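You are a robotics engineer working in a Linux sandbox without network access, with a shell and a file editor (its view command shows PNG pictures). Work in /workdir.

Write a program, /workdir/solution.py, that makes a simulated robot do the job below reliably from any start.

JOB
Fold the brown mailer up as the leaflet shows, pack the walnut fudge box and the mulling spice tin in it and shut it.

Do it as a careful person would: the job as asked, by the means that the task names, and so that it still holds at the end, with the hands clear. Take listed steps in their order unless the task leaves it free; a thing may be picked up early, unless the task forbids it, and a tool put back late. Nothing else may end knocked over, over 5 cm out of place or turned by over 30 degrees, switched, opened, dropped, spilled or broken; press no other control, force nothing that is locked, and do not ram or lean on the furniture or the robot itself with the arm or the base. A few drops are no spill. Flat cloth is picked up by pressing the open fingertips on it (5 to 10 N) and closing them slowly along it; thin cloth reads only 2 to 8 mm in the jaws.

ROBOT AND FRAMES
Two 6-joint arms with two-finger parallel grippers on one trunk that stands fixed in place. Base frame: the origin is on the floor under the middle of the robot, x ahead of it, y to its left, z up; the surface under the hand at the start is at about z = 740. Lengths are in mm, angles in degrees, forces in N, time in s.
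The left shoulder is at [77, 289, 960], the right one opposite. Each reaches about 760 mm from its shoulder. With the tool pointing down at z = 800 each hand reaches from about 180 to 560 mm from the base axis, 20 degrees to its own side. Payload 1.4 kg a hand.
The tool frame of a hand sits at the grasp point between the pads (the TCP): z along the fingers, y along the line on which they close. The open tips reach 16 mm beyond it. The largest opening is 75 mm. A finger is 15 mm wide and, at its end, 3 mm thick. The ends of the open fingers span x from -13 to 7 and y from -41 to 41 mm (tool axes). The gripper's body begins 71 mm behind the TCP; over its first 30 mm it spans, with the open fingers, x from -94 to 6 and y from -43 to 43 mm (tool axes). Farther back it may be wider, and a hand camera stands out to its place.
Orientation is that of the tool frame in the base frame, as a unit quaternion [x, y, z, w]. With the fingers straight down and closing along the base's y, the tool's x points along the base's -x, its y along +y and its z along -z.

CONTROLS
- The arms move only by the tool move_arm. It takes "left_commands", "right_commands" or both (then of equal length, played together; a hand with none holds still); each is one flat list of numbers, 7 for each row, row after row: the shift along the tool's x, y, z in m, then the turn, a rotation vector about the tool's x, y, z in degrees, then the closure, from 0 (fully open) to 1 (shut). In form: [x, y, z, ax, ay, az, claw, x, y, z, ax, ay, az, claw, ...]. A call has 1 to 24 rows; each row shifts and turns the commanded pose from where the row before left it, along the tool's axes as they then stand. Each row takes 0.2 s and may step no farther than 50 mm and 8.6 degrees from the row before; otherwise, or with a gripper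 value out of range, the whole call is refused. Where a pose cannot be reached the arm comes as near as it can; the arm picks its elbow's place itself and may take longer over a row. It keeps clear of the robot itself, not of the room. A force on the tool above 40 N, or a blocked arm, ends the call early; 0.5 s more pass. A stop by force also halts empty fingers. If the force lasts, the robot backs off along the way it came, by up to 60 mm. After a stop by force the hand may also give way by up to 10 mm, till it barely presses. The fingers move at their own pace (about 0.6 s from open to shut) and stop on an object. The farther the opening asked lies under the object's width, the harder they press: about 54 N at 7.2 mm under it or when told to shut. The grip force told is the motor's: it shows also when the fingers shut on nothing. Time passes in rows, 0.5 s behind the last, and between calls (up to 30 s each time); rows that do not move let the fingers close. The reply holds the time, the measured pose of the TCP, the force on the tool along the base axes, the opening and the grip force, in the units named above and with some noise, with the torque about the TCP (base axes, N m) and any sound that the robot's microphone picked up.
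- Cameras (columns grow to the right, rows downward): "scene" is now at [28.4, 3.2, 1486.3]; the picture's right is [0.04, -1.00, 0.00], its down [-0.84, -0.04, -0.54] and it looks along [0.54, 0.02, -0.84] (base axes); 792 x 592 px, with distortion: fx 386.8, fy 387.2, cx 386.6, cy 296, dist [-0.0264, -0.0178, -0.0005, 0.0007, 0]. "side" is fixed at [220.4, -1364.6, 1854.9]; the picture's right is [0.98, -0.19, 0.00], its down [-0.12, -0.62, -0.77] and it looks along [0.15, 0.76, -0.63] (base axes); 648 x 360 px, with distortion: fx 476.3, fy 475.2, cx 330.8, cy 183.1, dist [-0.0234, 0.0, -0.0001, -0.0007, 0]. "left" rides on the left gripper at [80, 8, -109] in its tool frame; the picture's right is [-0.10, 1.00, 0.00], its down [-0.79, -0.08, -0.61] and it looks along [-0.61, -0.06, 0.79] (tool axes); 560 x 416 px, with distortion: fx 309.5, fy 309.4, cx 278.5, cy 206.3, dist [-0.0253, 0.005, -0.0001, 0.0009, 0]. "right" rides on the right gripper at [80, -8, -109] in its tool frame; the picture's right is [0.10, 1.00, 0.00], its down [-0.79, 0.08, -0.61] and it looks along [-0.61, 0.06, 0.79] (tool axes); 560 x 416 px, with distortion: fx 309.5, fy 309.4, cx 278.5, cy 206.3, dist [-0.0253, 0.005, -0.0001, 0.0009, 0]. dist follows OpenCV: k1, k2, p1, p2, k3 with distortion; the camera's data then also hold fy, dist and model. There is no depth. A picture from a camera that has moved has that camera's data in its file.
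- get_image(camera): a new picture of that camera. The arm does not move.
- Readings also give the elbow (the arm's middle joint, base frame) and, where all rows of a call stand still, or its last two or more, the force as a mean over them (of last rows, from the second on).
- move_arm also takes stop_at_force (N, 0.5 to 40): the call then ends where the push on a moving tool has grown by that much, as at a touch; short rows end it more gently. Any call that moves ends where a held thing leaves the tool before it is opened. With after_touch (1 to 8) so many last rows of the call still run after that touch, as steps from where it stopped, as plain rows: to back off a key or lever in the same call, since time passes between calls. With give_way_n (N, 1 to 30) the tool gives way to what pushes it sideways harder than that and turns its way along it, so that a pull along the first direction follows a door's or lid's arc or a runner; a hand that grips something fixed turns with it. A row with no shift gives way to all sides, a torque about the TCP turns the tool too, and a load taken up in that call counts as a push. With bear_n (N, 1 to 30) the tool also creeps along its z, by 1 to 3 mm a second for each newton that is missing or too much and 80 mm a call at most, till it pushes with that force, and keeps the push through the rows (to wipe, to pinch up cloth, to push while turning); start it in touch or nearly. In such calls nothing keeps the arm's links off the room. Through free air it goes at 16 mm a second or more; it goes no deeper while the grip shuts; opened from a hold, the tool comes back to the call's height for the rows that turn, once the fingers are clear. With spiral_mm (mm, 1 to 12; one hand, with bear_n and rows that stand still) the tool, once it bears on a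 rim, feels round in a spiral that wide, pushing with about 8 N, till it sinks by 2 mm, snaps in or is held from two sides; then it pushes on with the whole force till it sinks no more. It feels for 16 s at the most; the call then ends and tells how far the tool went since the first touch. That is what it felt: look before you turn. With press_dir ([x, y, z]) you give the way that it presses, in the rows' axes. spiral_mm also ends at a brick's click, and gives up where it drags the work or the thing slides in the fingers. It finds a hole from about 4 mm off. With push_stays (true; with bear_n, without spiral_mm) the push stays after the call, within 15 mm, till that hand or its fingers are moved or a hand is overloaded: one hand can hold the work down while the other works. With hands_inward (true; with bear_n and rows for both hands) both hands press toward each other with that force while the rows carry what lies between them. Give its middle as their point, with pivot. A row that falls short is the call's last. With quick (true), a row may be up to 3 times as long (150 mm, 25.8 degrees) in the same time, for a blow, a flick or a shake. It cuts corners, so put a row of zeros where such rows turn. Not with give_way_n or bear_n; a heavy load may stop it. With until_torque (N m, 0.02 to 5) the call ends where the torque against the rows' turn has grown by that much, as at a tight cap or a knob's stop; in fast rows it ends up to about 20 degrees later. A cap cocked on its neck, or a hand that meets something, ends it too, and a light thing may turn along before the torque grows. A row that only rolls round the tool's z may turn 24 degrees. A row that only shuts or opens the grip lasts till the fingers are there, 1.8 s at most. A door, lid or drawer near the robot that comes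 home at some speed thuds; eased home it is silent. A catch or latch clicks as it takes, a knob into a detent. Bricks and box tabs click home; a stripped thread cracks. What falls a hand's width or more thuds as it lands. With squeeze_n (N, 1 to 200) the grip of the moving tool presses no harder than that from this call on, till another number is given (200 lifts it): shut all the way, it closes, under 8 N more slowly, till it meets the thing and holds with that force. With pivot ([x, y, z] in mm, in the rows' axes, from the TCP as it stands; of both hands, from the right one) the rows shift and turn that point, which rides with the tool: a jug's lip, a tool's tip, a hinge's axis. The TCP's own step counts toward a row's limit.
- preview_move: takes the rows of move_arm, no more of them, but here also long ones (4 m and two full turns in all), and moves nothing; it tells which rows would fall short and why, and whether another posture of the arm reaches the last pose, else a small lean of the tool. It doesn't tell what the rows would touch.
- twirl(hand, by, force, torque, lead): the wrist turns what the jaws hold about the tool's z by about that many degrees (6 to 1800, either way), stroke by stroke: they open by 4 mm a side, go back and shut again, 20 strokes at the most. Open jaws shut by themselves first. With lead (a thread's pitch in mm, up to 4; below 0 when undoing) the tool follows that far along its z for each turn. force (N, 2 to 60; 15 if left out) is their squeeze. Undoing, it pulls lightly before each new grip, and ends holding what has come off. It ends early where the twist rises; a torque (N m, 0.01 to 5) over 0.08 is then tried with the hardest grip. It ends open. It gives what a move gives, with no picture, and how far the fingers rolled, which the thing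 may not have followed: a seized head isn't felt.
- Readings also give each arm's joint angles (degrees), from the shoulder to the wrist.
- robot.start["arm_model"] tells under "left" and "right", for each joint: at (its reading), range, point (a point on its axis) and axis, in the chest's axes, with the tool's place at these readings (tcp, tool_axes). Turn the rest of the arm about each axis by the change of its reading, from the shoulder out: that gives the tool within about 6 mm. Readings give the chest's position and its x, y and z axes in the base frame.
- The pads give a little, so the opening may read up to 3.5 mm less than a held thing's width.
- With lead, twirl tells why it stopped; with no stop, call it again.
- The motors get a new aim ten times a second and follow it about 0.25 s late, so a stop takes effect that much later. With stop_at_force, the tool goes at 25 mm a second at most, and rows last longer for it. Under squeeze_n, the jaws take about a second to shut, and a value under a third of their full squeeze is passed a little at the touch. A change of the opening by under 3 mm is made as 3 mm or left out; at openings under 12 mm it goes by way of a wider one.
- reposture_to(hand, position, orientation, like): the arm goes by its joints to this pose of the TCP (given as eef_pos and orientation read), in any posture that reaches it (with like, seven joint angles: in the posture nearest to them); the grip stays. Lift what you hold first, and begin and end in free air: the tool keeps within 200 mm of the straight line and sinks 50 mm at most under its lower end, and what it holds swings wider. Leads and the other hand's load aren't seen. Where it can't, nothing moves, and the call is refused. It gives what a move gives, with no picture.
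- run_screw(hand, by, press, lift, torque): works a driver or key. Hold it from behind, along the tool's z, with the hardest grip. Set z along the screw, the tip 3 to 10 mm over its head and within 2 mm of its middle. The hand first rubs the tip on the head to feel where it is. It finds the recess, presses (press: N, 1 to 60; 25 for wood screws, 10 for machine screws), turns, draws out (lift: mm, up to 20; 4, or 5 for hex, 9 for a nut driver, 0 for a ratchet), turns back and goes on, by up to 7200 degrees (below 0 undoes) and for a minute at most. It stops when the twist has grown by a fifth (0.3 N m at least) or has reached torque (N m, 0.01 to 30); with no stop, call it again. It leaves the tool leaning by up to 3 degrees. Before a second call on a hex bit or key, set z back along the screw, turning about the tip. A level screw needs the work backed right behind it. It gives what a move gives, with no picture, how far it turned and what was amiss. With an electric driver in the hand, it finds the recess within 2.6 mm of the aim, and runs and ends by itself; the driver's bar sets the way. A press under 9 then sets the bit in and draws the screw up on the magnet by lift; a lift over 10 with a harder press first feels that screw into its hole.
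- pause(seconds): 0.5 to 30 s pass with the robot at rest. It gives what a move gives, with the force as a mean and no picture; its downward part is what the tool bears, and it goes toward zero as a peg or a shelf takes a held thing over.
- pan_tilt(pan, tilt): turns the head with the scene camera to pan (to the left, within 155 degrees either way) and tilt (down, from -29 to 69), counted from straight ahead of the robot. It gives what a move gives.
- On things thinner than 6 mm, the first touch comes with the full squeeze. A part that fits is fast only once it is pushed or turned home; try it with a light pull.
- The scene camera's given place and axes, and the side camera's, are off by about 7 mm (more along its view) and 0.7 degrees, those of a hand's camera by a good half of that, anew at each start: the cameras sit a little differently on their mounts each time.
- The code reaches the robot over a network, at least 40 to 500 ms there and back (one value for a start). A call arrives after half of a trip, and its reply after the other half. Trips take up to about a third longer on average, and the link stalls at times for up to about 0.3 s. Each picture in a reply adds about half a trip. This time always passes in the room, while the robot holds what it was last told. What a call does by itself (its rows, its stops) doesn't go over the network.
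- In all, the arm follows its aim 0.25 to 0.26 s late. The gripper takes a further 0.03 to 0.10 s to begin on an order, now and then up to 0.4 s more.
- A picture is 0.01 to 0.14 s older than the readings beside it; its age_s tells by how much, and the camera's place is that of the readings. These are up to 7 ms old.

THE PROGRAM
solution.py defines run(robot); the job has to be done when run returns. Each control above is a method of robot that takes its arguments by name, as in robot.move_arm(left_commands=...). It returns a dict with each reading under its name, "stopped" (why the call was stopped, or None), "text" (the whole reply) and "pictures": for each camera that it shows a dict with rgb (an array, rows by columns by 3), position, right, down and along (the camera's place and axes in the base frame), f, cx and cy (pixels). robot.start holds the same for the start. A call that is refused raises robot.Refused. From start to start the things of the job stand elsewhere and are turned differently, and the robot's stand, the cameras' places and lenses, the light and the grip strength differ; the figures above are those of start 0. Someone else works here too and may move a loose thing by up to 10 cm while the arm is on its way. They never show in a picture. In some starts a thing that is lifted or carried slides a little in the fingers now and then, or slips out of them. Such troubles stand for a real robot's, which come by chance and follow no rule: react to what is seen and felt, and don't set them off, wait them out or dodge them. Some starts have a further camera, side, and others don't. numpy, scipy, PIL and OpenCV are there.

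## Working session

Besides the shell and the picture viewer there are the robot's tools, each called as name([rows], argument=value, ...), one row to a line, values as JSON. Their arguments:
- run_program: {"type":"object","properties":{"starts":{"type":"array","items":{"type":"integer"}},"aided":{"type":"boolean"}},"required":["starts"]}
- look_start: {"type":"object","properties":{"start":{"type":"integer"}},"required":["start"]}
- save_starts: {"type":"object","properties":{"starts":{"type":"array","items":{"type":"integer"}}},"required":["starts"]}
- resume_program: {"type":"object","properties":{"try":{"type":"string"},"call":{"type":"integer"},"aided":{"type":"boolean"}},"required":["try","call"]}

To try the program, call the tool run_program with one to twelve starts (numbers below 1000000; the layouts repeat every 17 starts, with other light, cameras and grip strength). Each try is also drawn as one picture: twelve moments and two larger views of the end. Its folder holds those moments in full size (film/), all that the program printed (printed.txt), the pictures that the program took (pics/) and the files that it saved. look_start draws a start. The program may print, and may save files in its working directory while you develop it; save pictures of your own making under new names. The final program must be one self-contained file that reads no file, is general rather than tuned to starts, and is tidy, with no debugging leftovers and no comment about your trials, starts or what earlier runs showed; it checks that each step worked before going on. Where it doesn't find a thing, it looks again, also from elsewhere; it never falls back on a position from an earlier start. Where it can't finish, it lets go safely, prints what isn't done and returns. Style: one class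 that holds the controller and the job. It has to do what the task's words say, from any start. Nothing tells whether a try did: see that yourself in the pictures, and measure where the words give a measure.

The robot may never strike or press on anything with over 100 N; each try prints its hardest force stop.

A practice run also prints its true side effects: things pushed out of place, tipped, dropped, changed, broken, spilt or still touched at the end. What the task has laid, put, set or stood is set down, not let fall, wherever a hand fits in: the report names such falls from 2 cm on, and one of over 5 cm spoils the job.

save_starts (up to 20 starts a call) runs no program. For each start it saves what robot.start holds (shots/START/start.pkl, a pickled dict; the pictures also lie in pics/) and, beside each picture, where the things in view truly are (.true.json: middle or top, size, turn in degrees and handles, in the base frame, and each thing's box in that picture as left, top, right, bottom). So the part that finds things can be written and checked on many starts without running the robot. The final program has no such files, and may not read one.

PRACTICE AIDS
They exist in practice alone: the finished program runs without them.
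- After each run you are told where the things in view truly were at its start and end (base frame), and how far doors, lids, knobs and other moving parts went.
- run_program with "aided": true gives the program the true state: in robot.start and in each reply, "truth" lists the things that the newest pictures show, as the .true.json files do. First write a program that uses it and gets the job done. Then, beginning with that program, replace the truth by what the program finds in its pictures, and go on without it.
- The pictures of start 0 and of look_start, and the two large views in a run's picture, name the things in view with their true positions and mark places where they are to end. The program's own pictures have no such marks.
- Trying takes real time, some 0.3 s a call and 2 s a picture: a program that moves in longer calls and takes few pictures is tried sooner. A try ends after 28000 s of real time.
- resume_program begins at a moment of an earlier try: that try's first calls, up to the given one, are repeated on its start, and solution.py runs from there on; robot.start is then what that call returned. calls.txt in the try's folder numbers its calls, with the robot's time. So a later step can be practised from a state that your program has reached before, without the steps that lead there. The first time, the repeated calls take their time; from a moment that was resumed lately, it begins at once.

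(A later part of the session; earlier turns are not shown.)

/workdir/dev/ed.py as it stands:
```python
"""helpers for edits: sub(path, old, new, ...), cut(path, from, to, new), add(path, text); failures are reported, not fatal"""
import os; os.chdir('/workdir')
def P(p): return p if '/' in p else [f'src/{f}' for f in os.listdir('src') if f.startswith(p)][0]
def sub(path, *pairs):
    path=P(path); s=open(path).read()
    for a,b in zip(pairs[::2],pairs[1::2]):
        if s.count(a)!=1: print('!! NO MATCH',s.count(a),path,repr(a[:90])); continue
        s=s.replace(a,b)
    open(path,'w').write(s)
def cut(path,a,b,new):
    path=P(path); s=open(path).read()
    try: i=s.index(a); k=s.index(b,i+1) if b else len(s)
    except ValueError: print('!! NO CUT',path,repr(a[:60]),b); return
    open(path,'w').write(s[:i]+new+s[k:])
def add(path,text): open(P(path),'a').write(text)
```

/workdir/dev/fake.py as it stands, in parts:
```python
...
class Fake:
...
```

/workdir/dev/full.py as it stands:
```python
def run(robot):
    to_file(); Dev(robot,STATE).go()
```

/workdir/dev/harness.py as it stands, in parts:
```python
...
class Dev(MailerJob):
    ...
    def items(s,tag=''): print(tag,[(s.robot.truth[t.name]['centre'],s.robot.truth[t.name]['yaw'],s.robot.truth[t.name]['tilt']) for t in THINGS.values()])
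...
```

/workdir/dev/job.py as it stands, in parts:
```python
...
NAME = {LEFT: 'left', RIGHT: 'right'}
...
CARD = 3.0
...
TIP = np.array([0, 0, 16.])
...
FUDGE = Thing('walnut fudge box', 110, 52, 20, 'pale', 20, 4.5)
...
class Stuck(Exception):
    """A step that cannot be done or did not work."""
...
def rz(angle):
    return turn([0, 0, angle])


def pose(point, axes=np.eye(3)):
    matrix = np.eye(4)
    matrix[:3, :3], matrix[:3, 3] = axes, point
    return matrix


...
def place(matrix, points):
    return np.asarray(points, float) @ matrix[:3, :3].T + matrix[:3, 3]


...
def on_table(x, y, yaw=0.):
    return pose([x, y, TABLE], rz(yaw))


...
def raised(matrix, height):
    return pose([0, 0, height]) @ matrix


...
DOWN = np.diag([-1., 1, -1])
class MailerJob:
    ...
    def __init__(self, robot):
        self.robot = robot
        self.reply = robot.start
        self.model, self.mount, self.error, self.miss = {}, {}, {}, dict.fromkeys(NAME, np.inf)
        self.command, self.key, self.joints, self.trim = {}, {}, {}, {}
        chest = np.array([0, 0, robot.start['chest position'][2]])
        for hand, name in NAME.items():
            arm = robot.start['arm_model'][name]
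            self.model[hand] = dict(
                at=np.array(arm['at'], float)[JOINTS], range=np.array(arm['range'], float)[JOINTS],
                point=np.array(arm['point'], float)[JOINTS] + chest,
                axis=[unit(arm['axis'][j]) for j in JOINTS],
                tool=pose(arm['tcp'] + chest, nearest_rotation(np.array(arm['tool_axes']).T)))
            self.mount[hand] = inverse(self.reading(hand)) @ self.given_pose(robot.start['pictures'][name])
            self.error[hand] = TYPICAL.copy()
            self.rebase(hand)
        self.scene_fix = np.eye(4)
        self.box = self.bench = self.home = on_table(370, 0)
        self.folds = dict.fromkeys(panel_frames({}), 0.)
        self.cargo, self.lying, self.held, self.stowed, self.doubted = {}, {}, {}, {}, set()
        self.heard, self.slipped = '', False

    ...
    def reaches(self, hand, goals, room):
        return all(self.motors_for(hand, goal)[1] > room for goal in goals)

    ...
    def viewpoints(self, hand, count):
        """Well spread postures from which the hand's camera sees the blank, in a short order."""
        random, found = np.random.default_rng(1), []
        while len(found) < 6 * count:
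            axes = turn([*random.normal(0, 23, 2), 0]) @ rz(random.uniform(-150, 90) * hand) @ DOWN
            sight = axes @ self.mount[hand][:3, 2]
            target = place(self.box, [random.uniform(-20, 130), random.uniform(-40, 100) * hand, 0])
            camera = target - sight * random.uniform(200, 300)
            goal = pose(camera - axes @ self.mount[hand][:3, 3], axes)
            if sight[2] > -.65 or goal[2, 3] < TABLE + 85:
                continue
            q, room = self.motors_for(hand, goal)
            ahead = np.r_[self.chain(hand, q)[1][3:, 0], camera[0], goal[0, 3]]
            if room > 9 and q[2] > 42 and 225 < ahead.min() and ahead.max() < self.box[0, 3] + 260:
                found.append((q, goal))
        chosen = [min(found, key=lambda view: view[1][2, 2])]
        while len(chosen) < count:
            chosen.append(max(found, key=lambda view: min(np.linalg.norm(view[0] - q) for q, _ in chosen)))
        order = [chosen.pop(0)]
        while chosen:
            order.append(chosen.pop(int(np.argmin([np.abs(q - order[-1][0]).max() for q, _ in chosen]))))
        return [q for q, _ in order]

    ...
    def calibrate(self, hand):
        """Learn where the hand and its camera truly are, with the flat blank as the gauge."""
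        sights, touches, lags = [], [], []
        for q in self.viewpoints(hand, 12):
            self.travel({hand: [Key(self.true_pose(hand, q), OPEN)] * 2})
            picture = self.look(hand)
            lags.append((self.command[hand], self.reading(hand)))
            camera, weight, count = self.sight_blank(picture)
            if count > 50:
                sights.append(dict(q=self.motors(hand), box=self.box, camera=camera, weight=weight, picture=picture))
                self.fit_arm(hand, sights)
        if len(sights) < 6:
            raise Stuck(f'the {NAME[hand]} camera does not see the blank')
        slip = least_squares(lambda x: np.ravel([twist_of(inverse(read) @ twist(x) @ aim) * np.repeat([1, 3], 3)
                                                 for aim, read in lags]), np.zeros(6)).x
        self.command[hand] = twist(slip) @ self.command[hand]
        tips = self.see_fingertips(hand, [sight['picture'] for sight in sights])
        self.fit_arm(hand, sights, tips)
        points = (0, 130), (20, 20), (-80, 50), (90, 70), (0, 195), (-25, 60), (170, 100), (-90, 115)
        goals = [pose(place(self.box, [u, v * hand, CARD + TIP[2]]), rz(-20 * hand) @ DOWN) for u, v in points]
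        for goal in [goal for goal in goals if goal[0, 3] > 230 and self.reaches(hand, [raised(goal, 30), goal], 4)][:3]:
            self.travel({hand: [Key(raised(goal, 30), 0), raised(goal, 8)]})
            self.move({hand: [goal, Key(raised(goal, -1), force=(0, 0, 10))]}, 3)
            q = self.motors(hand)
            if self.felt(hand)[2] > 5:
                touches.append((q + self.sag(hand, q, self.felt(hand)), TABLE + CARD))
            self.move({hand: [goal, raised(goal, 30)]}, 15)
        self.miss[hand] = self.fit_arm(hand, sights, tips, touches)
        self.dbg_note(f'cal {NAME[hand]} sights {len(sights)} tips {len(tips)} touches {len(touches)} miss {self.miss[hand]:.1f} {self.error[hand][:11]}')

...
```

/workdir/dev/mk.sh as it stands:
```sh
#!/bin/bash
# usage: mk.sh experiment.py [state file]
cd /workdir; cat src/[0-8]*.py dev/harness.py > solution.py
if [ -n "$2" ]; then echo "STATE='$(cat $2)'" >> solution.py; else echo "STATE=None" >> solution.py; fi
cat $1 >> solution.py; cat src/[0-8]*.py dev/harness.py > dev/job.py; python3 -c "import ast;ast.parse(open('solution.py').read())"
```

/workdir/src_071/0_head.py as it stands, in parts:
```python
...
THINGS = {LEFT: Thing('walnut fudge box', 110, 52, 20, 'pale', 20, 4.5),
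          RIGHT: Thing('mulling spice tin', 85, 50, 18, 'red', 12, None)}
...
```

```bash
cd /workdir/dev; cat > /tmp/e.py <<'EOF'
from ed import *
sub('3',"""        random, found = np.random.default_rng(1), []
        while len(found) < 6 * count:
""","""        random, found = self.random[hand], []
        for _ in range(5000):
""","""                found.append((q, goal))
""","""                found.append((q, goal))
            if len(found) == 6 * count:
                break
        if len(found) < count:
            raise Stuck(f'the blank lies too far from the {NAME[hand]} hand')
""","if goal[0, 3] > 230 and","if goal[0, 3] > 260 and")
sub('1',"        self.scene_fix = np.eye(4)\n","        self.random = {hand: np.random.default_rng(1) for hand in NAME}\n        self.scene_fix = np.eye(4)\n")
EOF
PYTHONPATH=.:$PYTHONPATH python3 /tmp/e.py; cd /workdir; dev/mk.sh dev/full.py; cd dev; cat > t_tmp.py <<'EOF'
from fake import *
import pickle
out=[]
for n in range(17):
    f=Fake(n); j=Dev(f); m=[t for t in f.truth if t['name']=='brown mailer'][0]; j.box=on_table(*m['centre'][:2],m['yaw']+90)
    points = (0, 130), (20, 20), (-80, 50), (90, 70), (0, 195), (-25, 60), (170, 100), (-90, 115)
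    for hand in 1,-1:
        goals = [pose(place(j.box, [u, v * hand, CARD + TIP[2]]), rz(-20 * hand) @ DOWN) for u, v in points]
        out.append(len([g for g in goals if g[0, 3] > 260 and j.reaches(hand, [raised(g, 30), g], 4)]))
print(out); print(len(j.viewpoints(1,12))); j.cargo=dict(THINGS); j.stowed={FUDGE:1}
d={k:v for k,v in j.__dict__.items() if k not in('robot','reply','pics','cargo','stowed','key')}; print([k for k,v in d.items() if b'Thing' in pickle.dumps(v) or b'Key' in pickle.dumps(v)])
EOF
python3 t_tmp.py 2>&1 | tail -4; rm t_tmp.py
```

```text
[6, 7, 8, 5, 6, 6, 7, 6, 5, 3, 5, 7, 6, 6, 8, 5, 4, 6, 5, 7, 5, 6, 7, 4, 6, 3, 6, 6, 5, 5, 5, 3, 5, 7]
12
[]
```

run_program(starts=[39,43,44,45,46,47,48,49,50], aided=true)

```text
start 39: the program ran to its end; ended at 958 s after 535 calls; force stops 0; side effects: none; picture: runs/075_start39/film.png
truly, at the start (base frame, mm): brown mailer middle [413.0, -81.0, 741.0], turned -98.0 degrees; walnut fudge box middle [437.0, 274.0, 750.0], turned -103.0 degrees; brown mailer inside top [416.0, -82.0, 743.0], turned -98.0 degrees; mulling spice tin middle [479.0, -360.0, 749.0], turned -97.0 degrees; brown mailer left front ear middle [341.0, 51.0, 741.0], turned to -0.0 degrees (shut 90.0, open 0.0); brown mailer left wall top middle [435.0, 82.0, 741.0], turned to 0.0 degrees (shut 90.0, open 0.0); brown mailer left outer wall middle [430.0, 48.0, 741.0], turned to -0.0 degrees (shut 90.0, open 0.0); brown mailer left inner wall middle [439.0, 116.0, 741.0], turned to 0.0 degrees (shut 90.0, open 0.0); brown mailer front wall middle [323.0, -69.0, 741.0], turned to 0.0 degrees (shut 90.0, open 0.0); brown mailer left back ear middle [517.0, 27.0, 741.0], turned to 0.0 degrees (shut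 90.0, open 0.0); brown mailer back wall middle [502.0, -93.0, 741.0], turned to -0.0 degrees (shut 90.0, open 0.0); brown mailer right front ear middle [308.0, -189.0, 741.0], turned to -0.0 degrees (shut 90.0, open 0.0); brown mailer left lid wing middle [606.0, 4.0, 741.0], turned to 0.0 degrees (shut 90.0, open 0.0); brown mailer right inner wall middle [386.0, -279.0, 741.0], turned to 0.0 degrees (shut 90.0, open 0.0); brown mailer right outer wall middle [395.0, -210.0, 741.0], turned to -0.0 degrees (shut 90.0, open 0.0); brown mailer lid middle [590.0, -105.0, 741.0], turned to -0.0 degrees (shut 90.0, open 0.0)
truly, at the end (base frame, mm): brown mailer middle [409.0, 3.0, 741.0], turned -90.0 degrees; walnut fudge box middle [418.0, 4.0, 753.0], turned 90.0 degrees; brown mailer inside top [413.0, 3.0, 743.0], turned -90.0 degrees; mulling spice tin middle [419.0, -1.0, 772.0], turned -91.0 degrees; brown mailer left wall top middle [409.0, 99.0, 804.0], turned to 92.9 degrees (shut 90.0, open 0.0); brown mailer right wall top middle [409.0, -92.0, 805.0], turned to 84.2 degrees (shut 90.0, open 0.0); brown mailer left front ear middle [376.0, 99.0, 772.0], turned to 89.5 degrees (shut 90.0, open 0.0); brown mailer right front ear middle [376.0, -92.0, 772.0], turned to 89.5 degrees (shut 90.0, open 0.0); brown mailer left outer wall middle [409.0, 102.0, 773.0], turned to 89.6 degrees (shut 90.0, open 0.0); brown mailer right outer wall middle [409.0, -95.0, 773.0], turned to 89.6 degrees (shut 90.0, open 0.0); brown mailer left inner wall middle [409.0, 95.0, 773.0], turned to 86.5 degrees (shut 90.0, open 0.0); brown mailer right inner wall middle [409.0, -88.0, 774.0], turned to 95.1 degrees (shut 90.0, open 0.0); brown mailer right lid wing middle [409.0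, -83.0, 779.0], turned to 90.3 degrees (shut 90.0, open 0.0); brown mailer left lid wing middle [410.0, 86.0, 779.0], turned to 100.7 degrees (shut 90.0, open 0.0); brown mailer left back ear middle [441.0, 98.0, 771.0], turned to 89.5 degrees (shut 90.0, open 0.0)
truly, parts that move: brown mailer left front ear turns from 90 (shut) to 0 (open) degrees: -0 at the start, -13.1 to 160.5 on the way, 89.5 at the end; brown mailer left wall top turns from 90 (shut) to 0 (open) degrees: 0 at the start, 0 to 99.1 on the way, 92.9 at the end; brown mailer left outer wall turns from 90 (shut) to 0 (open) degrees: -0 at the start, -1 to 90.4 on the way, 89.6 at the end; brown mailer left inner wall turns from 90 (shut) to 0 (open) degrees: 0 at the start, 0 to 110.2 on the way, 86.5 at the end; brown mailer front wall turns from 90 (shut) to 0 (open) degrees: 0 at the start, 0 to 140.8 on the way, 89.2 at the end; brown mailer left back ear turns from 90 (shut) to 0 (open) degrees: 0 at the start, -5.9 to 154.5 on the way, 89.5 at the end; brown mailer back wall turns from 90 (shut) to 0 (open) degrees: -0 at the start, -0 to 130.9 on the way, 91.2 at the end; brown mailer right front ear turns from 90 (shut) to 0 (open) degrees: -0 at the start, -9.3 to 158.4 on the way, 89.5 at the end
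LOG  done 17 t 957.6

start 43: the program ran to its end; ended at 430 s after 217 calls; force stops 0; side effects: none; picture: runs/075_start43/film.png
truly, at the start (base frame, mm): brown mailer middle [405.0, -68.0, 741.0], turned -94.0 degrees; walnut fudge box middle [436.0, 265.0, 750.0], turned -119.0 degrees; brown mailer inside top [409.0, -68.0, 743.0], turned -94.0 degrees; mulling spice tin middle [462.0, -382.0, 749.0], turned -77.0 degrees; brown mailer left front ear middle [324.0, 59.0, 741.0], turned to -0.0 degrees (shut 90.0, open 0.0); brown mailer left outer wall middle [414.0, 61.0, 741.0], turned to -0.0 degrees (shut 90.0, open 0.0); brown mailer left wall top middle [416.0, 96.0, 741.0], turned to 0.0 degrees (shut 90.0, open 0.0); brown mailer front wall middle [315.0, -62.0, 741.0], turned to 0.0 degrees (shut 90.0, open 0.0); brown mailer left inner wall middle [418.0, 130.0, 741.0], turned to 0.0 degrees (shut 90.0, open 0.0); brown mailer left back ear middle [502.0, 47.0, 741.0], turned to 0.0 degrees (shut 90.0, open 0.0); brown mailer right front ear middle [307.0, -183.0, 741.0], turned to -0.0 degrees (shut 90.0, open 0.0); brown mailer back wall middle [495.0, -74.0, 741.0], turned to -0.0 degrees (shut 90.0, open 0.0); brown mailer right inner wall middle [391.0, -267.0, 741.0], turned to 0.0 degrees (shut 90.0, open 0.0); brown mailer right outer wall middle [396.0, -198.0, 741.0], turned to -0.0 degrees (shut 90.0, open 0.0); brown mailer right wall top middle [393.0, -233.0, 741.0], turned to 0.0 degrees (shut 90.0, open 0.0); brown mailer left lid wing middle [592.0, 29.0, 741.0], turned to 0.0 degrees (shut 90.0, open 0.0)
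truly, at the end (base frame, mm): brown mailer middle [318.0, -44.0, 742.0], turned -94.0 degrees; walnut fudge box middle [350.0, 374.0, 750.0], turned -179.0 degrees; brown mailer inside top [322.0, -44.0, 743.0], turned -94.0 degrees; mulling spice tin middle [462.0, -382.0, 749.0], turned -77.0 degrees; brown mailer right inner wall middle [303.0, -242.0, 742.0], turned to -0.1 degrees (shut 90.0, open 0.0); brown mailer right wall top middle [306.0, -208.0, 742.0], turned to 0.6 degrees (shut 90.0, open 0.0); brown mailer right lid wing middle [437.0, -163.0, 841.0], turned to -7.3 degrees (shut 90.0, open 0.0); brown mailer right outer wall middle [308.0, -173.0, 742.0], turned to 0.3 degrees (shut 90.0, open 0.0); brown mailer left inner wall middle [333.0, 155.0, 742.0], turned to 0.6 degrees (shut 90.0, open 0.0); brown mailer right back ear middle [385.0, -170.0, 766.0], turned to -1.3 degrees (shut 90.0, open 0.0); brown mailer right front ear middle [220.0, -158.0, 742.0], turned to 1.0 degrees (shut 90.0, open 0.0); brown mailer left wall top middle [331.0, 121.0, 742.0], turned to 0.4 degrees (shut 90.0, open 0.0); brown mailer left front ear middle [238.0, 84.0, 742.0], turned to 1.2 degrees (shut 90.0, open 0.0); brown mailer left outer wall middle [328.0, 86.0, 742.0], turned to 0.1 degrees (shut 90.0, open 0.0); brown mailer left back ear middle [403.0, 71.0, 766.0], turned to -1.4 degrees (shut 90.0, open 0.0); brown mailer left lid wing middle [458.0, 55.0, 838.0], turned to -20.3 degrees (shut 90.0, open 0.0)
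truly, parts that move: brown mailer left front ear turns from 90 (shut) to 0 (open) degrees: -0 at the start, -0 to 1.2 on the way, 1.2 at the end; brown mailer left outer wall turns from 90 (shut) to 0 (open) degrees: -0 at the start, -3.6 to 0.2 on the way, 0.1 at the end; brown mailer left wall top turns from 90 (shut) to 0 (open) degrees: 0 at the start, 0 to 3.4 on the way, 0.4 at the end; brown mailer front wall turns from 90 (shut) to 0 (open) degrees: 0 at the start, 0 to 0 on the way, -0 at the end; brown mailer left inner wall turns from 90 (shut) to 0 (open) degrees: 0 at the start, 0 to 0.6 on the way, 0.6 at the end; brown mailer left back ear turns from 90 (shut) to 0 (open) degrees: 0 at the start, -2.7 to 6.3 on the way, -1.4 at the end; brown mailer right front ear turns from 90 (shut) to 0 (open) degrees: -0 at the start, -0 to 1 on the way, 1 at the end; brown mailer back wall turns from 90 (shut) to 0 (open) degrees: -0 at the start, -0 to 123.4 on the way, 56.8 at the end
LOG  done 5 t 429.2

start 44: the program ran to its end; ended at 1071 s after 543 calls; force stops 0; side effects: none; picture: runs/075_start44/film.png
truly, at the start (base frame, mm): brown mailer middle [329.0, 89.0, 741.0], turned -58.0 degrees; walnut fudge box middle [350.0, 386.0, 750.0], turned -91.0 degrees; brown mailer inside top [332.0, 92.0, 743.0], turned -58.0 degrees; mulling spice tin middle [342.0, -267.0, 749.0], turned -98.0 degrees; brown mailer left back ear middle [341.0, 239.0, 741.0], turned to 0.0 degrees (shut 90.0, open 0.0); brown mailer right front ear middle [317.0, -60.0, 741.0], turned to -0.0 degrees (shut 90.0, open 0.0); brown mailer left lid wing middle [423.0, 278.0, 741.0], turned to 0.0 degrees (shut 90.0, open 0.0); brown mailer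 front wall middle [252.0, 42.0, 741.0], turned to 0.0 degrees (shut 90.0, open 0.0); brown mailer left wall top middle [242.0, 230.0, 741.0], turned to 0.0 degrees (shut 90.0, open 0.0); brown mailer left outer wall middle [260.0, 200.0, 741.0], turned to -0.0 degrees (shut 90.0, open 0.0); brown mailer left inner wall middle [224.0, 259.0, 741.0], turned to 0.0 degrees (shut 90.0, open 0.0); brown mailer right outer wall middle [397.0, -21.0, 741.0], turned to -0.0 degrees (shut 90.0, open 0.0); brown mailer right wall top middle [416.0, -51.0, 741.0], turned to 0.0 degrees (shut 90.0, open 0.0); brown mailer back wall middle [406.0, 137.0, 741.0], turned to -0.0 degrees (shut 90.0, open 0.0); brown mailer right inner wall middle [434.0, -80.0, 741.0], turned to 0.0 degrees (shut 90.0, open 0.0); brown mailer lid middle [481.0, 184.0, 741.0], turned to -0.0 degrees (shut 90.0, open 0.0)
truly, at the end (base frame, mm): brown mailer middle [412.0, -2.0, 741.0], turned -90.0 degrees; walnut fudge box middle [424.0, 0.0, 753.0], turned 89.0 degrees; brown mailer inside top [416.0, -2.0, 743.0], turned -90.0 degrees; mulling spice tin middle [422.0, -3.0, 772.0], turned -90.0 degrees; teal t-shirt middle [556.0, -529.0, 774.0], its own corners (two of the hem, then the upper outer ends) [[556.0, -598.0, 742.0], [557.0, -541.0, 741.0], [650.0, -501.0, 741.0], [475.0, -588.0, 745.0]], the middle of its top edge [562.0, -438.0, 741.0], 21% lying open; brown mailer left wall top middle [413.0, 94.0, 804.0], turned to 92.8 degrees (shut 90.0, open 0.0); brown mailer right wall top middle [412.0, -97.0, 804.0], turned to 93.6 degrees (shut 90.0, open 0.0); brown mailer left front ear middle [380.0, 94.0, 772.0], turned to 89.5 degrees (shut 90.0, open 0.0); brown mailer right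 front ear middle [378.0, -96.0, 772.0], turned to 89.5 degrees (shut 90.0, open 0.0); brown mailer left outer wall middle [413.0, 97.0, 773.0], turned to 89.6 degrees (shut 90.0, open 0.0); brown mailer right outer wall middle [412.0, -100.0, 773.0], turned to 89.6 degrees (shut 90.0, open 0.0); brown mailer left inner wall middle [413.0, 90.0, 773.0], turned to 86.5 degrees (shut 90.0, open 0.0); brown mailer right inner wall middle [412.0, -93.0, 773.0], turned to 85.7 degrees (shut 90.0, open 0.0); brown mailer left lid wing middle [414.0, 82.0, 779.0], turned to 98.9 degrees (shut 90.0, open 0.0); brown mailer right lid wing middle [412.0, -85.0, 779.0], turned to 98.9 degrees (shut 90.0, open 0.0); brown mailer left back ear middle [445.0, 93.0, 771.0], turned to 89.5 degrees (shut 90.0, open 0.0)
truly, parts that move: brown mailer left back ear turns from 90 (shut) to 0 (open) degrees: 0 at the start, -7 to 150.4 on the way, 89.5 at the end; brown mailer right front ear turns from 90 (shut) to 0 (open) degrees: -0 at the start, -8 to 159.7 on the way, 89.5 at the end; brown mailer left lid wing turns from 90 (shut) to 0 (open) degrees: 0 at the start, -18.2 to 167 on the way, 98.9 at the end; brown mailer front wall turns from 90 (shut) to 0 (open) degrees: 0 at the start, 0 to 140.2 on the way, 89.2 at the end; brown mailer left wall top turns from 90 (shut) to 0 (open) degrees: 0 at the start, 0 to 99.1 on the way, 92.8 at the end; brown mailer left outer wall turns from 90 (shut) to 0 (open) degrees: -0 at the start, -4.2 to 90.4 on the way, 89.6 at the end; brown mailer left inner wall turns from 90 (shut) to 0 (open) degrees: 0 at the start, 0 to 105.8 on the way, 86.5 at the end; brown mailer right outer wall turns from 90 (shut) to 0 (open) degrees: -0 at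 the start, -2.6 to 90.4 on the way, 89.6 at the end
LOG 4:2 done 17 t 1070.5

start 45: the program ran to its end; ended at 1082 s after 556 calls; force stops 0; side effects: none; picture: runs/075_start45/film.png
truly, at the start (base frame, mm): brown mailer middle [319.0, 28.0, 741.0], turned -129.0 degrees; walnut fudge box middle [363.0, 383.0, 750.0], turned -102.0 degrees; brown mailer inside top [322.0, 26.0, 743.0], turned -129.0 degrees; mulling spice tin middle [357.0, -271.0, 749.0], turned -78.0 degrees; brown mailer right back ear middle [312.0, -122.0, 741.0], turned to 0.0 degrees (shut 90.0, open 0.0); brown mailer left front ear middle [326.0, 178.0, 741.0], turned to -0.0 degrees (shut 90.0, open 0.0); brown mailer left outer wall middle [401.0, 129.0, 741.0], turned to -0.0 degrees (shut 90.0, open 0.0); brown mailer left wall top middle [423.0, 156.0, 741.0], turned to 0.0 degrees (shut 90.0, open 0.0); brown mailer right outer wall middle [237.0, -73.0, 741.0], turned to -0.0 degrees (shut 90.0, open 0.0); brown mailer left inner wall middle [444.0, 183.0, 741.0], turned to 0.0 degrees (shut 90.0, open 0.0); brown mailer right lid wing middle [390.0, -171.0, 741.0], turned to 0.0 degrees (shut 90.0, open 0.0); brown mailer right wall top middle [215.0, -100.0, 741.0], turned to 0.0 degrees (shut 90.0, open 0.0); brown mailer back wall middle [390.0, -29.0, 741.0], turned to -0.0 degrees (shut 90.0, open 0.0); brown mailer right inner wall middle [194.0, -127.0, 741.0], turned to 0.0 degrees (shut 90.0, open 0.0); brown mailer front wall middle [249.0, 85.0, 741.0], turned to 0.0 degrees (shut 90.0, open 0.0); brown mailer lid middle [459.0, -85.0, 741.0], turned to -0.0 degrees (shut 90.0, open 0.0)
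truly, at the end (base frame, mm): brown mailer middle [401.0, -4.0, 741.0], turned -90.0 degrees; walnut fudge box middle [412.0, -1.0, 753.0], turned 90.0 degrees; brown mailer inside top [405.0, -4.0, 743.0], turned -90.0 degrees; mulling spice tin middle [412.0, -6.0, 772.0], turned 91.0 degrees; teal t-shirt middle [556.0, -529.0, 774.0], its own corners (two of the hem, then the upper outer ends) [[556.0, -598.0, 742.0], [557.0, -541.0, 741.0], [650.0, -501.0, 741.0], [475.0, -588.0, 745.0]], the middle of its top edge [562.0, -438.0, 741.0], 21% lying open; brown mailer right wall top middle [401.0, -99.0, 805.0], turned to 89.5 degrees (shut 90.0, open 0.0); brown mailer right front ear middle [368.0, -99.0, 772.0], turned to 89.6 degrees (shut 90.0, open 0.0); brown mailer left wall top middle [401.0, 92.0, 804.0], turned to 92.9 degrees (shut 90.0, open 0.0); brown mailer right outer wall middle [401.0, -102.0, 773.0], turned to 89.6 degrees (shut 90.0, open 0.0); brown mailer left front ear middle [368.0, 92.0, 772.0], turned to 89.5 degrees (shut 90.0, open 0.0); brown mailer right inner wall middle [401.0, -95.0, 774.0], turned to 89.8 degrees (shut 90.0, open 0.0); brown mailer left outer wall middle [401.0, 95.0, 773.0], turned to 89.6 degrees (shut 90.0, open 0.0); brown mailer right lid wing middle [401.0, -87.0, 779.0], turned to 97.8 degrees (shut 90.0, open 0.0); brown mailer left inner wall middle [401.0, 88.0, 773.0], turned to 86.4 degrees (shut 90.0, open 0.0); brown mailer right back ear middle [433.0, -99.0, 771.0], turned to 89.5 degrees (shut 90.0, open 0.0); brown mailer left lid wing middle [401.0, 79.0, 779.0], turned to 99.8 degrees (shut 90.0, open 0.0)
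truly, parts that move: brown mailer right back ear turns from 90 (shut) to 0 (open) degrees: 0 at the start, -1.1 to 153.7 on the way, 89.5 at the end; brown mailer left front ear turns from 90 (shut) to 0 (open) degrees: -0 at the start, -13.6 to 161.7 on the way, 89.5 at the end; brown mailer left outer wall turns from 90 (shut) to 0 (open) degrees: -0 at the start, -8.5 to 90.4 on the way, 89.6 at the end; brown mailer left wall top turns from 90 (shut) to 0 (open) degrees: 0 at the start, 0 to 99.3 on the way, 92.9 at the end; brown mailer right outer wall turns from 90 (shut) to 0 (open) degrees: -0 at the start, -2.3 to 90.6 on the way, 89.6 at the end; brown mailer left inner wall turns from 90 (shut) to 0 (open) degrees: 0 at the start, 0 to 107.1 on the way, 86.4 at the end; brown mailer right lid wing turns from 90 (shut) to 0 (open) degrees: 0 at the start, -23.6 to 164.9 on the way, 97.8 at the end; brown mailer right wall top turns from 90 (shut) to 0 (open) degrees: 0 at the start, 0 to 90.6 on the way, 89.5 at the end
LOG 3:2 4:2 done 17 t 1082.2

start 46: the program ran to its end; ended at 1178 s after 643 calls; force stops 1, the hardest at 47 N; side effects: none; picture: runs/075_start46/film.png
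truly, at the start (base frame, mm): brown mailer middle [325.0, 164.0, 741.0], turned -85.0 degrees; walnut fudge box middle [372.0, 461.0, 750.0], turned -97.0 degrees; brown mailer inside top [329.0, 165.0, 743.0], turned -85.0 degrees; mulling spice tin middle [345.0, -169.0, 749.0], turned -118.0 degrees; brown mailer left wall top middle [311.0, 329.0, 741.0], turned to 0.0 degrees (shut 90.0, open 0.0); brown mailer right front ear middle [247.0, 36.0, 741.0], turned to -0.0 degrees (shut 90.0, open 0.0); brown mailer left outer wall middle [314.0, 294.0, 741.0], turned to -0.0 degrees (shut 90.0, open 0.0); brown mailer left inner wall middle [308.0, 363.0, 741.0], turned to 0.0 degrees (shut 90.0, open 0.0); brown mailer right wall top middle [339.0, 0.0, 741.0], turned to 0.0 degrees (shut 90.0, open 0.0); brown mailer right inner wall middle [342.0, -34.0, 741.0], turned to 0.0 degrees (shut 90.0, open 0.0); brown mailer right outer wall middle [336.0, 35.0, 741.0], turned to -0.0 degrees (shut 90.0, open 0.0); brown mailer left front ear middle [226.0, 277.0, 741.0], turned to -0.0 degrees (shut 90.0, open 0.0); brown mailer left back ear middle [403.0, 293.0, 741.0], turned to 0.0 degrees (shut 90.0, open 0.0); brown mailer right back ear middle [424.0, 51.0, 741.0], turned to 0.0 degrees (shut 90.0, open 0.0); brown mailer front wall middle [235.0, 157.0, 741.0], turned to 0.0 degrees (shut 90.0, open 0.0); brown mailer back wall middle [415.0, 172.0, 741.0], turned to -0.0 degrees (shut 90.0, open 0.0)
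truly, at the end (base frame, mm): brown mailer middle [281.0, 364.0, 741.0], turned -14.0 degrees; walnut fudge box middle [335.0, 358.0, 753.0], turned 170.0 degrees; brown mailer inside top [282.0, 368.0, 743.0], turned -14.0 degrees; mulling spice tin middle [338.0, 384.0, 772.0], turned -14.0 degrees; brown mailer tuck flap middle [285.0, 382.0, 922.0], turned to 76.6 degrees (shut 90.0, open 0.0); brown mailer lid middle [293.0, 416.0, 862.0], turned to 6.6 degrees (shut 90.0, open 0.0); brown mailer left lid wing middle [205.0, 413.0, 860.0], turned to 95.3 degrees (shut 90.0, open 0.0); brown mailer right lid wing middle [380.0, 372.0, 860.0], turned to 69.4 degrees (shut 90.0, open 0.0); brown mailer left wall top middle [188.0, 387.0, 805.0], turned to 80.7 degrees (shut 90.0, open 0.0); brown mailer back wall middle [295.0, 422.0, 773.0], turned to 89.9 degrees (shut 90.0, open 0.0); brown mailer left back ear middle [196.0, 419.0, 772.0], turned to 89.5 degrees (shut 90.0, open 0.0); brown mailer left inner wall middle [192.0, 386.0, 775.0], turned to 98.5 degrees (shut 90.0, open 0.0); brown mailer left outer wall middle [185.0, 388.0, 773.0], turned to 89.6 degrees (shut 90.0, open 0.0); brown mailer left front ear middle [180.0, 355.0, 772.0], turned to 89.5 degrees (shut 90.0, open 0.0); brown mailer front wall middle [267.0, 307.0, 773.0], turned to 89.9 degrees (shut 90.0, open 0.0); brown mailer right back ear middle [396.0, 375.0, 772.0], turned to 56.9 degrees (shut 90.0, open 0.0)
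truly, parts that move: brown mailer left wall top turns from 90 (shut) to 0 (open) degrees: 0 at the start, 0 to 88.2 on the way, 80.7 at the end; brown mailer right front ear turns from 90 (shut) to 0 (open) degrees: -0 at the start, -9.8 to 159.6 on the way, 64.7 at the end; brown mailer left outer wall turns from 90 (shut) to 0 (open) degrees: -0 at the start, -0 to 90.5 on the way, 89.6 at the end; brown mailer left inner wall turns from 90 (shut) to 0 (open) degrees: 0 at the start, 0 to 111.4 on the way, 98.5 at the end; brown mailer right wall top turns from 90 (shut) to 0 (open) degrees: 0 at the start, 0 to 90.9 on the way, 47.2 at the end; brown mailer right inner wall turns from 90 (shut) to 0 (open) degrees: 0 at the start, 0 to 111.7 on the way, 63.1 at the end; brown mailer right outer wall turns from 90 (shut) to 0 (open) degrees: -0 at the start, -21.8 to 90.4 on the way, 6.2 at the end; brown mailer left front ear turns from 90 (shut) to 0 (open) degrees: -0 at the start, -12.5 to 160 on the way, 89.5 at the end
LOG 12:2 16:2 done 16 t 1178.3

start 47: the program ran to its end; ended at 1068 s after 587 calls; force stops 0; side effects: none; picture: runs/075_start47/film.png
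truly, at the start (base frame, mm): brown mailer middle [303.0, -9.0, 741.0], turned -91.0 degrees; walnut fudge box middle [345.0, 327.0, 750.0], turned -78.0 degrees; brown mailer inside top [307.0, -9.0, 743.0], turned -91.0 degrees; mulling spice tin middle [355.0, -322.0, 749.0], turned -82.0 degrees; brown mailer left outer wall middle [305.0, 121.0, 741.0], turned to -0.0 degrees (shut 90.0, open 0.0); brown mailer left wall top middle [305.0, 156.0, 741.0], turned to 0.0 degrees (shut 90.0, open 0.0); brown mailer right wall top middle [300.0, -174.0, 741.0], turned to 0.0 degrees (shut 90.0, open 0.0); brown mailer right inner wall middle [299.0, -208.0, 741.0], turned to 0.0 degrees (shut 90.0, open 0.0); brown mailer right outer wall middle [301.0, -139.0, 741.0], turned to -0.0 degrees (shut 90.0, open 0.0); brown mailer left back ear middle [394.0, 111.0, 741.0], turned to 0.0 degrees (shut 90.0, open 0.0); brown mailer right back ear middle [390.0, -131.0, 741.0], turned to 0.0 degrees (shut 90.0, open 0.0); brown mailer left inner wall middle [306.0, 190.0, 741.0], turned to 0.0 degrees (shut 90.0, open 0.0); brown mailer left front ear middle [216.0, 114.0, 741.0], turned to -0.0 degrees (shut 90.0, open 0.0); brown mailer back wall middle [393.0, -10.0, 741.0], turned to -0.0 degrees (shut 90.0, open 0.0); brown mailer right front ear middle [212.0, -129.0, 741.0], turned to -0.0 degrees (shut 90.0, open 0.0); brown mailer front wall middle [212.0, -7.0, 741.0], turned to 0.0 degrees (shut 90.0, open 0.0)
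truly, at the end (base frame, mm): brown mailer middle [395.0, -5.0, 741.0], turned -91.0 degrees; walnut fudge box middle [405.0, -5.0, 753.0], turned -92.0 degrees; brown mailer inside top [399.0, -5.0, 743.0], turned -91.0 degrees; mulling spice tin middle [405.0, -8.0, 772.0], turned 89.0 degrees; teal t-shirt middle [556.0, -579.0, 774.0], its own corners (two of the hem, then the upper outer ends) [[556.0, -648.0, 742.0], [557.0, -591.0, 741.0], [650.0, -551.0, 741.0], [475.0, -638.0, 745.0]], the middle of its top edge [562.0, -488.0, 741.0], 21% lying open; brown mailer right wall top middle [393.0, -101.0, 804.0], turned to 92.7 degrees (shut 90.0, open 0.0); brown mailer left wall top middle [396.0, 90.0, 804.0], turned to 92.9 degrees (shut 90.0, open 0.0); brown mailer right front ear middle [360.0, -100.0, 772.0], turned to 89.5 degrees (shut 90.0, open 0.0); brown mailer left front ear middle [363.0, 90.0, 772.0], turned to 89.5 degrees (shut 90.0, open 0.0); brown mailer right outer wall middle [393.0, -104.0, 773.0], turned to 89.6 degrees (shut 90.0, open 0.0); brown mailer left outer wall middle [396.0, 93.0, 773.0], turned to 89.6 degrees (shut 90.0, open 0.0); brown mailer right inner wall middle [394.0, -97.0, 773.0], turned to 86.7 degrees (shut 90.0, open 0.0); brown mailer right lid wing middle [394.0, -90.0, 779.0], turned to 96.4 degrees (shut 90.0, open 0.0); brown mailer left inner wall middle [396.0, 86.0, 773.0], turned to 86.5 degrees (shut 90.0, open 0.0); brown mailer left lid wing middle [396.0, 78.0, 779.0], turned to 98.5 degrees (shut 90.0, open 0.0); brown mailer right back ear middle [426.0, -101.0, 771.0], turned to 89.5 degrees (shut 90.0, open 0.0)
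truly, parts that move: brown mailer left outer wall turns from 90 (shut) to 0 (open) degrees: -0 at the start, -0 to 90.4 on the way, 89.6 at the end; brown mailer left wall top turns from 90 (shut) to 0 (open) degrees: 0 at the start, 0 to 99.4 on the way, 92.9 at the end; brown mailer right wall top turns from 90 (shut) to 0 (open) degrees: 0 at the start, 0 to 92.9 on the way, 92.7 at the end; brown mailer right inner wall turns from 90 (shut) to 0 (open) degrees: 0 at the start, 0 to 125.8 on the way, 86.7 at the end; brown mailer right outer wall turns from 90 (shut) to 0 (open) degrees: -0 at the start, -0.9 to 90.5 on the way, 89.6 at the end; brown mailer left back ear turns from 90 (shut) to 0 (open) degrees: 0 at the start, -3.5 to 152 on the way, 89.5 at the end; brown mailer right back ear turns from 90 (shut) to 0 (open) degrees: 0 at the start, -1.1 to 150.6 on the way, 89.5 at the end; brown mailer left inner wall turns from 90 (shut) to 0 (open) degrees: 0 at the start, 0 to 109.4 on the way, 86.5 at the end
LOG 5:2 done 17 t 1068.1

start 48: the program ran to its end; ended at 1078 s after 541 calls; force stops 0; side effects: none; picture: runs/075_start48/film.png
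truly, at the start (base frame, mm): brown mailer middle [449.0, -8.0, 741.0], turned -80.0 degrees; walnut fudge box middle [451.0, 338.0, 750.0], turned -81.0 degrees; brown mailer inside top [453.0, -7.0, 743.0], turned -80.0 degrees; mulling spice tin middle [464.0, -319.0, 749.0], turned -83.0 degrees; brown mailer left front ear middle [341.0, 97.0, 741.0], turned to -0.0 degrees (shut 90.0, open 0.0); brown mailer left wall top middle [421.0, 155.0, 741.0], turned to 0.0 degrees (shut 90.0, open 0.0); brown mailer left inner wall middle [416.0, 189.0, 741.0], turned to 0.0 degrees (shut 90.0, open 0.0); brown mailer left outer wall middle [427.0, 121.0, 741.0], turned to -0.0 degrees (shut 90.0, open 0.0); brown mailer front wall middle [360.0, -23.0, 741.0], turned to 0.0 degrees (shut 90.0, open 0.0); brown mailer left back ear middle [517.0, 127.0, 741.0], turned to 0.0 degrees (shut 90.0, open 0.0); brown mailer back wall middle [539.0, 8.0, 741.0], turned to -0.0 degrees (shut 90.0, open 0.0); brown mailer right front ear middle [382.0, -142.0, 741.0], turned to -0.0 degrees (shut 90.0, open 0.0); brown mailer left lid wing middle [608.0, 131.0, 741.0], turned to 0.0 degrees (shut 90.0, open 0.0); brown mailer right outer wall middle [471.0, -136.0, 741.0], turned to -0.0 degrees (shut 90.0, open 0.0); brown mailer right inner wall middle [483.0, -204.0, 741.0], turned to 0.0 degrees (shut 90.0, open 0.0); brown mailer lid middle [626.0, 23.0, 741.0], turned to -0.0 degrees (shut 90.0, open 0.0)
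truly, at the end (base frame, mm): brown mailer middle [396.0, -5.0, 741.0], turned -90.0 degrees; walnut fudge box middle [407.0, -4.0, 753.0], turned -90.0 degrees; brown mailer inside top [400.0, -5.0, 743.0], turned -90.0 degrees; mulling spice tin middle [406.0, -5.0, 772.0], turned 90.0 degrees; brown mailer right wall top middle [397.0, -100.0, 804.0], turned to 92.6 degrees (shut 90.0, open 0.0); brown mailer left wall top middle [396.0, 90.0, 805.0], turned to 89.7 degrees (shut 90.0, open 0.0); brown mailer right front ear middle [363.0, -100.0, 772.0], turned to 89.5 degrees (shut 90.0, open 0.0); brown mailer left front ear middle [363.0, 90.0, 772.0], turned to 89.5 degrees (shut 90.0, open 0.0); brown mailer right outer wall middle [397.0, -103.0, 773.0], turned to 89.6 degrees (shut 90.0, open 0.0); brown mailer left outer wall middle [396.0, 94.0, 773.0], turned to 89.6 degrees (shut 90.0, open 0.0); brown mailer right inner wall middle [397.0, -96.0, 773.0], turned to 86.7 degrees (shut 90.0, open 0.0); brown mailer left inner wall middle [396.0, 86.0, 774.0], turned to 89.6 degrees (shut 90.0, open 0.0); brown mailer right lid wing middle [397.0, -89.0, 779.0], turned to 97.8 degrees (shut 90.0, open 0.0); brown mailer left lid wing middle [397.0, 77.0, 779.0], turned to 101.5 degrees (shut 90.0, open 0.0); brown mailer right back ear middle [429.0, -100.0, 771.0], turned to 89.5 degrees (shut 90.0, open 0.0); brown mailer left back ear middle [428.0, 90.0, 771.0], turned to 89.5 degrees (shut 90.0, open 0.0)
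truly, parts that move: brown mailer left front ear turns from 90 (shut) to 0 (open) degrees: -0 at the start, -10.1 to 157 on the way, 89.5 at the end; brown mailer left wall top turns from 90 (shut) to 0 (open) degrees: 0 at the start, 0 to 99 on the way, 89.7 at the end; brown mailer left inner wall turns from 90 (shut) to 0 (open) degrees: 0 at the start, 0 to 104.5 on the way, 89.6 at the end; brown mailer left outer wall turns from 90 (shut) to 0 (open) degrees: -0 at the start, -4.7 to 90.4 on the way, 89.6 at the end; brown mailer front wall turns from 90 (shut) to 0 (open) degrees: 0 at the start, 0 to 140 on the way, 89.2 at the end; brown mailer left back ear turns from 90 (shut) to 0 (open) degrees: 0 at the start, 0 to 156.8 on the way, 89.5 at the end; brown mailer back wall turns from 90 (shut) to 0 (open) degrees: -0 at the start, -0 to 130.9 on the way, 91.2 at the end; brown mailer right front ear turns from 90 (shut) to 0 (open) degrees: -0 at the start, -7.6 to 160.5 on the way, 89.5 at the end
LOG 3:2 done 17 t 1077.4

start 49: the program ran to its end; ended at 964 s after 546 calls; force stops 0; side effects: none; picture: runs/075_start49/film.png
truly, at the start (base frame, mm): brown mailer middle [282.0, -49.0, 741.0], turned -109.0 degrees; walnut fudge box middle [312.0, 255.0, 750.0], turned -90.0 degrees; brown mailer inside top [285.0, -51.0, 743.0], turned -109.0 degrees; mulling spice tin middle [316.0, -357.0, 749.0], turned -82.0 degrees; brown mailer right back ear middle [326.0, -193.0, 741.0], turned to 0.0 degrees (shut 90.0, open 0.0); brown mailer right lid wing middle [415.0, -213.0, 741.0], turned to 0.0 degrees (shut 90.0, open 0.0); brown mailer right outer wall middle [239.0, -172.0, 741.0], turned to -0.0 degrees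 (shut 90.0, open 0.0); brown mailer right wall top middle [227.0, -205.0, 741.0], turned to 0.0 degrees (shut 90.0, open 0.0); brown mailer back wall middle [367.0, -79.0, 741.0], turned to -0.0 degrees (shut 90.0, open 0.0); brown mailer right inner wall middle [216.0, -237.0, 741.0], turned to 0.0 degrees (shut 90.0, open 0.0); brown mailer left front ear middle [237.0, 94.0, 741.0], turned to -0.0 degrees (shut 90.0, open 0.0); brown mailer lid middle [451.0, -109.0, 741.0], turned to -0.0 degrees (shut 90.0, open 0.0); brown mailer left outer wall middle [324.0, 73.0, 741.0], turned to -0.0 degrees (shut 90.0, open 0.0); brown mailer left wall top middle [336.0, 106.0, 741.0], turned to 0.0 degrees (shut 90.0, open 0.0); brown mailer front wall middle [196.0, -20.0, 741.0], turned to 0.0 degrees (shut 90.0, open 0.0); brown mailer left inner wall middle [347.0, 139.0, 741.0], turned to 0.0 degrees (shut 90.0, open 0.0)
truly, at the end (base frame, mm): brown mailer middle [405.0, 1.0, 741.0], turned -89.0 degrees; walnut fudge box middle [414.0, 3.0, 753.0], turned 90.0 degrees; brown mailer inside top [409.0, 1.0, 743.0], turned -89.0 degrees; mulling spice tin middle [412.0, -1.0, 772.0], turned 90.0 degrees; teal t-shirt middle [506.0, -629.0, 774.0], its own corners (two of the hem, then the upper outer ends) [[506.0, -698.0, 742.0], [507.0, -641.0, 741.0], [600.0, -601.0, 741.0], [425.0, -688.0, 745.0]], the middle of its top edge [512.0, -538.0, 741.0], 21% lying open; brown mailer right wall top middle [406.0, -94.0, 805.0], turned to 89.8 degrees (shut 90.0, open 0.0); brown mailer right front ear middle [373.0, -94.0, 772.0], turned to 89.5 degrees (shut 90.0, open 0.0); brown mailer left wall top middle [403.0, 96.0, 804.0], turned to 92.8 degrees (shut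 90.0, open 0.0); brown mailer right outer wall middle [406.0, -97.0, 773.0], turned to 89.6 degrees (shut 90.0, open 0.0); brown mailer left front ear middle [370.0, 96.0, 772.0], turned to 89.5 degrees (shut 90.0, open 0.0); brown mailer right inner wall middle [406.0, -90.0, 774.0], turned to 89.5 degrees (shut 90.0, open 0.0); brown mailer right lid wing middle [406.0, -84.0, 779.0], turned to 94.3 degrees (shut 90.0, open 0.0); brown mailer left outer wall middle [403.0, 100.0, 773.0], turned to 89.6 degrees (shut 90.0, open 0.0); brown mailer right back ear middle [438.0, -93.0, 771.0], turned to 89.5 degrees (shut 90.0, open 0.0); brown mailer left inner wall middle [403.0, 93.0, 773.0], turned to 86.5 degrees (shut 90.0, open 0.0); brown mailer left lid wing middle [404.0, 84.0, 779.0], turned to 99.9 degrees (shut 90.0, open 0.0)
truly, parts that move: brown mailer right back ear turns from 90 (shut) to 0 (open) degrees: 0 at the start, -2.1 to 151.8 on the way, 89.5 at the end; brown mailer right lid wing turns from 90 (shut) to 0 (open) degrees: 0 at the start, -22.5 to 159.5 on the way, 94.3 at the end; brown mailer right outer wall turns from 90 (shut) to 0 (open) degrees: -0 at the start, -0.4 to 90.4 on the way, 89.6 at the end; brown mailer right wall top turns from 90 (shut) to 0 (open) degrees: 0 at the start, 0 to 90.5 on the way, 89.8 at the end; brown mailer back wall turns from 90 (shut) to 0 (open) degrees: -0 at the start, -0.1 to 129.9 on the way, 91.2 at the end; brown mailer right inner wall turns from 90 (shut) to 0 (open) degrees: 0 at the start, 0 to 109.9 on the way, 89.5 at the end; brown mailer left front ear turns from 90 (shut) to 0 (open) degrees: -0 at the start, -12.1 to 157.9 on the way, 89.5 at the end; brown mailer lid turns from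 90 (shut) to 0 (open) degrees: -0 at the start, -5.7 to 91.1 on the way, 91.1 at the end
LOG 12:2 done 17 t 964.4

start 50: the program ran to its end; ended at 971 s after 528 calls; force stops 0; side effects: none; picture: runs/075_start50/film.png
truly, at the start (base frame, mm): brown mailer middle [333.0, 18.0, 741.0], turned -67.0 degrees; walnut fudge box middle [362.0, 380.0, 750.0], turned -79.0 degrees; brown mailer inside top [337.0, 20.0, 743.0], turned -67.0 degrees; mulling spice tin middle [371.0, -276.0, 749.0], turned -96.0 degrees; brown mailer left back ear middle [369.0, 165.0, 741.0], turned to 0.0 degrees (shut 90.0, open 0.0); brown mailer left outer wall middle [283.0, 138.0, 741.0], turned to -0.0 degrees (shut 90.0, open 0.0); brown mailer left wall top middle [270.0, 170.0, 741.0], turned to 0.0 degrees (shut 90.0, open 0.0); brown mailer left inner wall middle [256.0, 202.0, 741.0], turned to 0.0 degrees (shut 90.0, open 0.0); brown mailer left lid wing middle [457.0, 190.0, 741.0], turned to 0.0 degrees (shut 90.0, open 0.0); brown mailer back wall middle [417.0, 54.0, 741.0], turned to -0.0 degrees (shut 90.0, open 0.0); brown mailer front wall middle [250.0, -17.0, 741.0], turned to 0.0 degrees (shut 90.0, open 0.0); brown mailer right front ear middle [298.0, -128.0, 741.0], turned to -0.0 degrees (shut 90.0, open 0.0); brown mailer lid middle [499.0, 88.0, 741.0], turned to -0.0 degrees (shut 90.0, open 0.0); brown mailer left front ear middle [204.0, 96.0, 741.0], turned to -0.0 degrees (shut 90.0, open 0.0); brown mailer right outer wall middle [384.0, -101.0, 741.0], turned to -0.0 degrees (shut 90.0, open 0.0); brown mailer right wall top middle [397.0, -134.0, 741.0], turned to 0.0 degrees (shut 90.0, open 0.0)
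truly, at the end (base frame, mm): brown mailer middle [398.0, 1.0, 741.0], turned -90.0 degrees; walnut fudge box middle [408.0, 2.0, 753.0], turned -89.0 degrees; mulling spice tin middle [408.0, -1.0, 772.0], turned -90.0 degrees; teal t-shirt middle [556.0, -529.0, 774.0], its own corners (two of the hem, then the upper outer ends) [[556.0, -598.0, 742.0], [557.0, -541.0, 741.0], [650.0, -501.0, 741.0], [475.0, -588.0, 745.0]], the middle of its top edge [562.0, -438.0, 741.0], 21% lying open; brown mailer right wall top middle [398.0, -94.0, 805.0], turned to 90.4 degrees (shut 90.0, open 0.0); brown mailer left wall top middle [398.0, 96.0, 804.0], turned to 92.8 degrees (shut 90.0, open 0.0); brown mailer right front ear middle [365.0, -94.0, 772.0], turned to 89.5 degrees (shut 90.0, open 0.0); brown mailer left front ear middle [365.0, 96.0, 772.0], turned to 89.5 degrees (shut 90.0, open 0.0); brown mailer right outer wall middle [398.0, -97.0, 773.0], turned to 89.6 degrees (shut 90.0, open 0.0); brown mailer left outer wall middle [398.0, 100.0, 773.0], turned to 89.6 degrees (shut 90.0, open 0.0); brown mailer right inner wall middle [398.0, -90.0, 773.0], turned to 89.0 degrees (shut 90.0, open 0.0); brown mailer left inner wall middle [398.0, 92.0, 773.0], turned to 86.6 degrees (shut 90.0, open 0.0); brown mailer right lid wing middle [399.0, -83.0, 779.0], turned to 98.1 degrees (shut 90.0, open 0.0); brown mailer left lid wing middle [399.0, 83.0, 779.0], turned to 102.0 degrees (shut 90.0, open 0.0); brown mailer right back ear middle [430.0, -94.0, 771.0], turned to 89.5 degrees (shut 90.0, open 0.0); brown mailer left back ear middle [430.0, 96.0, 771.0], turned to 89.5 degrees (shut 90.0, open 0.0)
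truly, parts that move: brown mailer left back ear turns from 90 (shut) to 0 (open) degrees: 0 at the start, 0 to 154.5 on the way, 89.5 at the end; brown mailer left outer wall turns from 90 (shut) to 0 (open) degrees: -0 at the start, -2.7 to 90.4 on the way, 89.6 at the end; brown mailer left wall top turns from 90 (shut) to 0 (open) degrees: 0 at the start, 0 to 99.1 on the way, 92.8 at the end; brown mailer left inner wall turns from 90 (shut) to 0 (open) degrees: 0 at the start, 0 to 110.2 on the way, 86.6 at the end; brown mailer left lid wing turns from 90 (shut) to 0 (open) degrees: 0 at the start, -20.2 to 172 on the way, 102 at the end; brown mailer back wall turns from 90 (shut) to 0 (open) degrees: -0 at the start, -0 to 130.6 on the way, 91.2 at the end; brown mailer front wall turns from 90 (shut) to 0 (open) degrees: 0 at the start, 0 to 140.5 on the way, 89.2 at the end; brown mailer right front ear turns from 90 (shut) to 0 (open) degrees: -0 at the start, -8.6 to 162.6 on the way, 89.5 at the end
LOG  done 17 t 970.6
```

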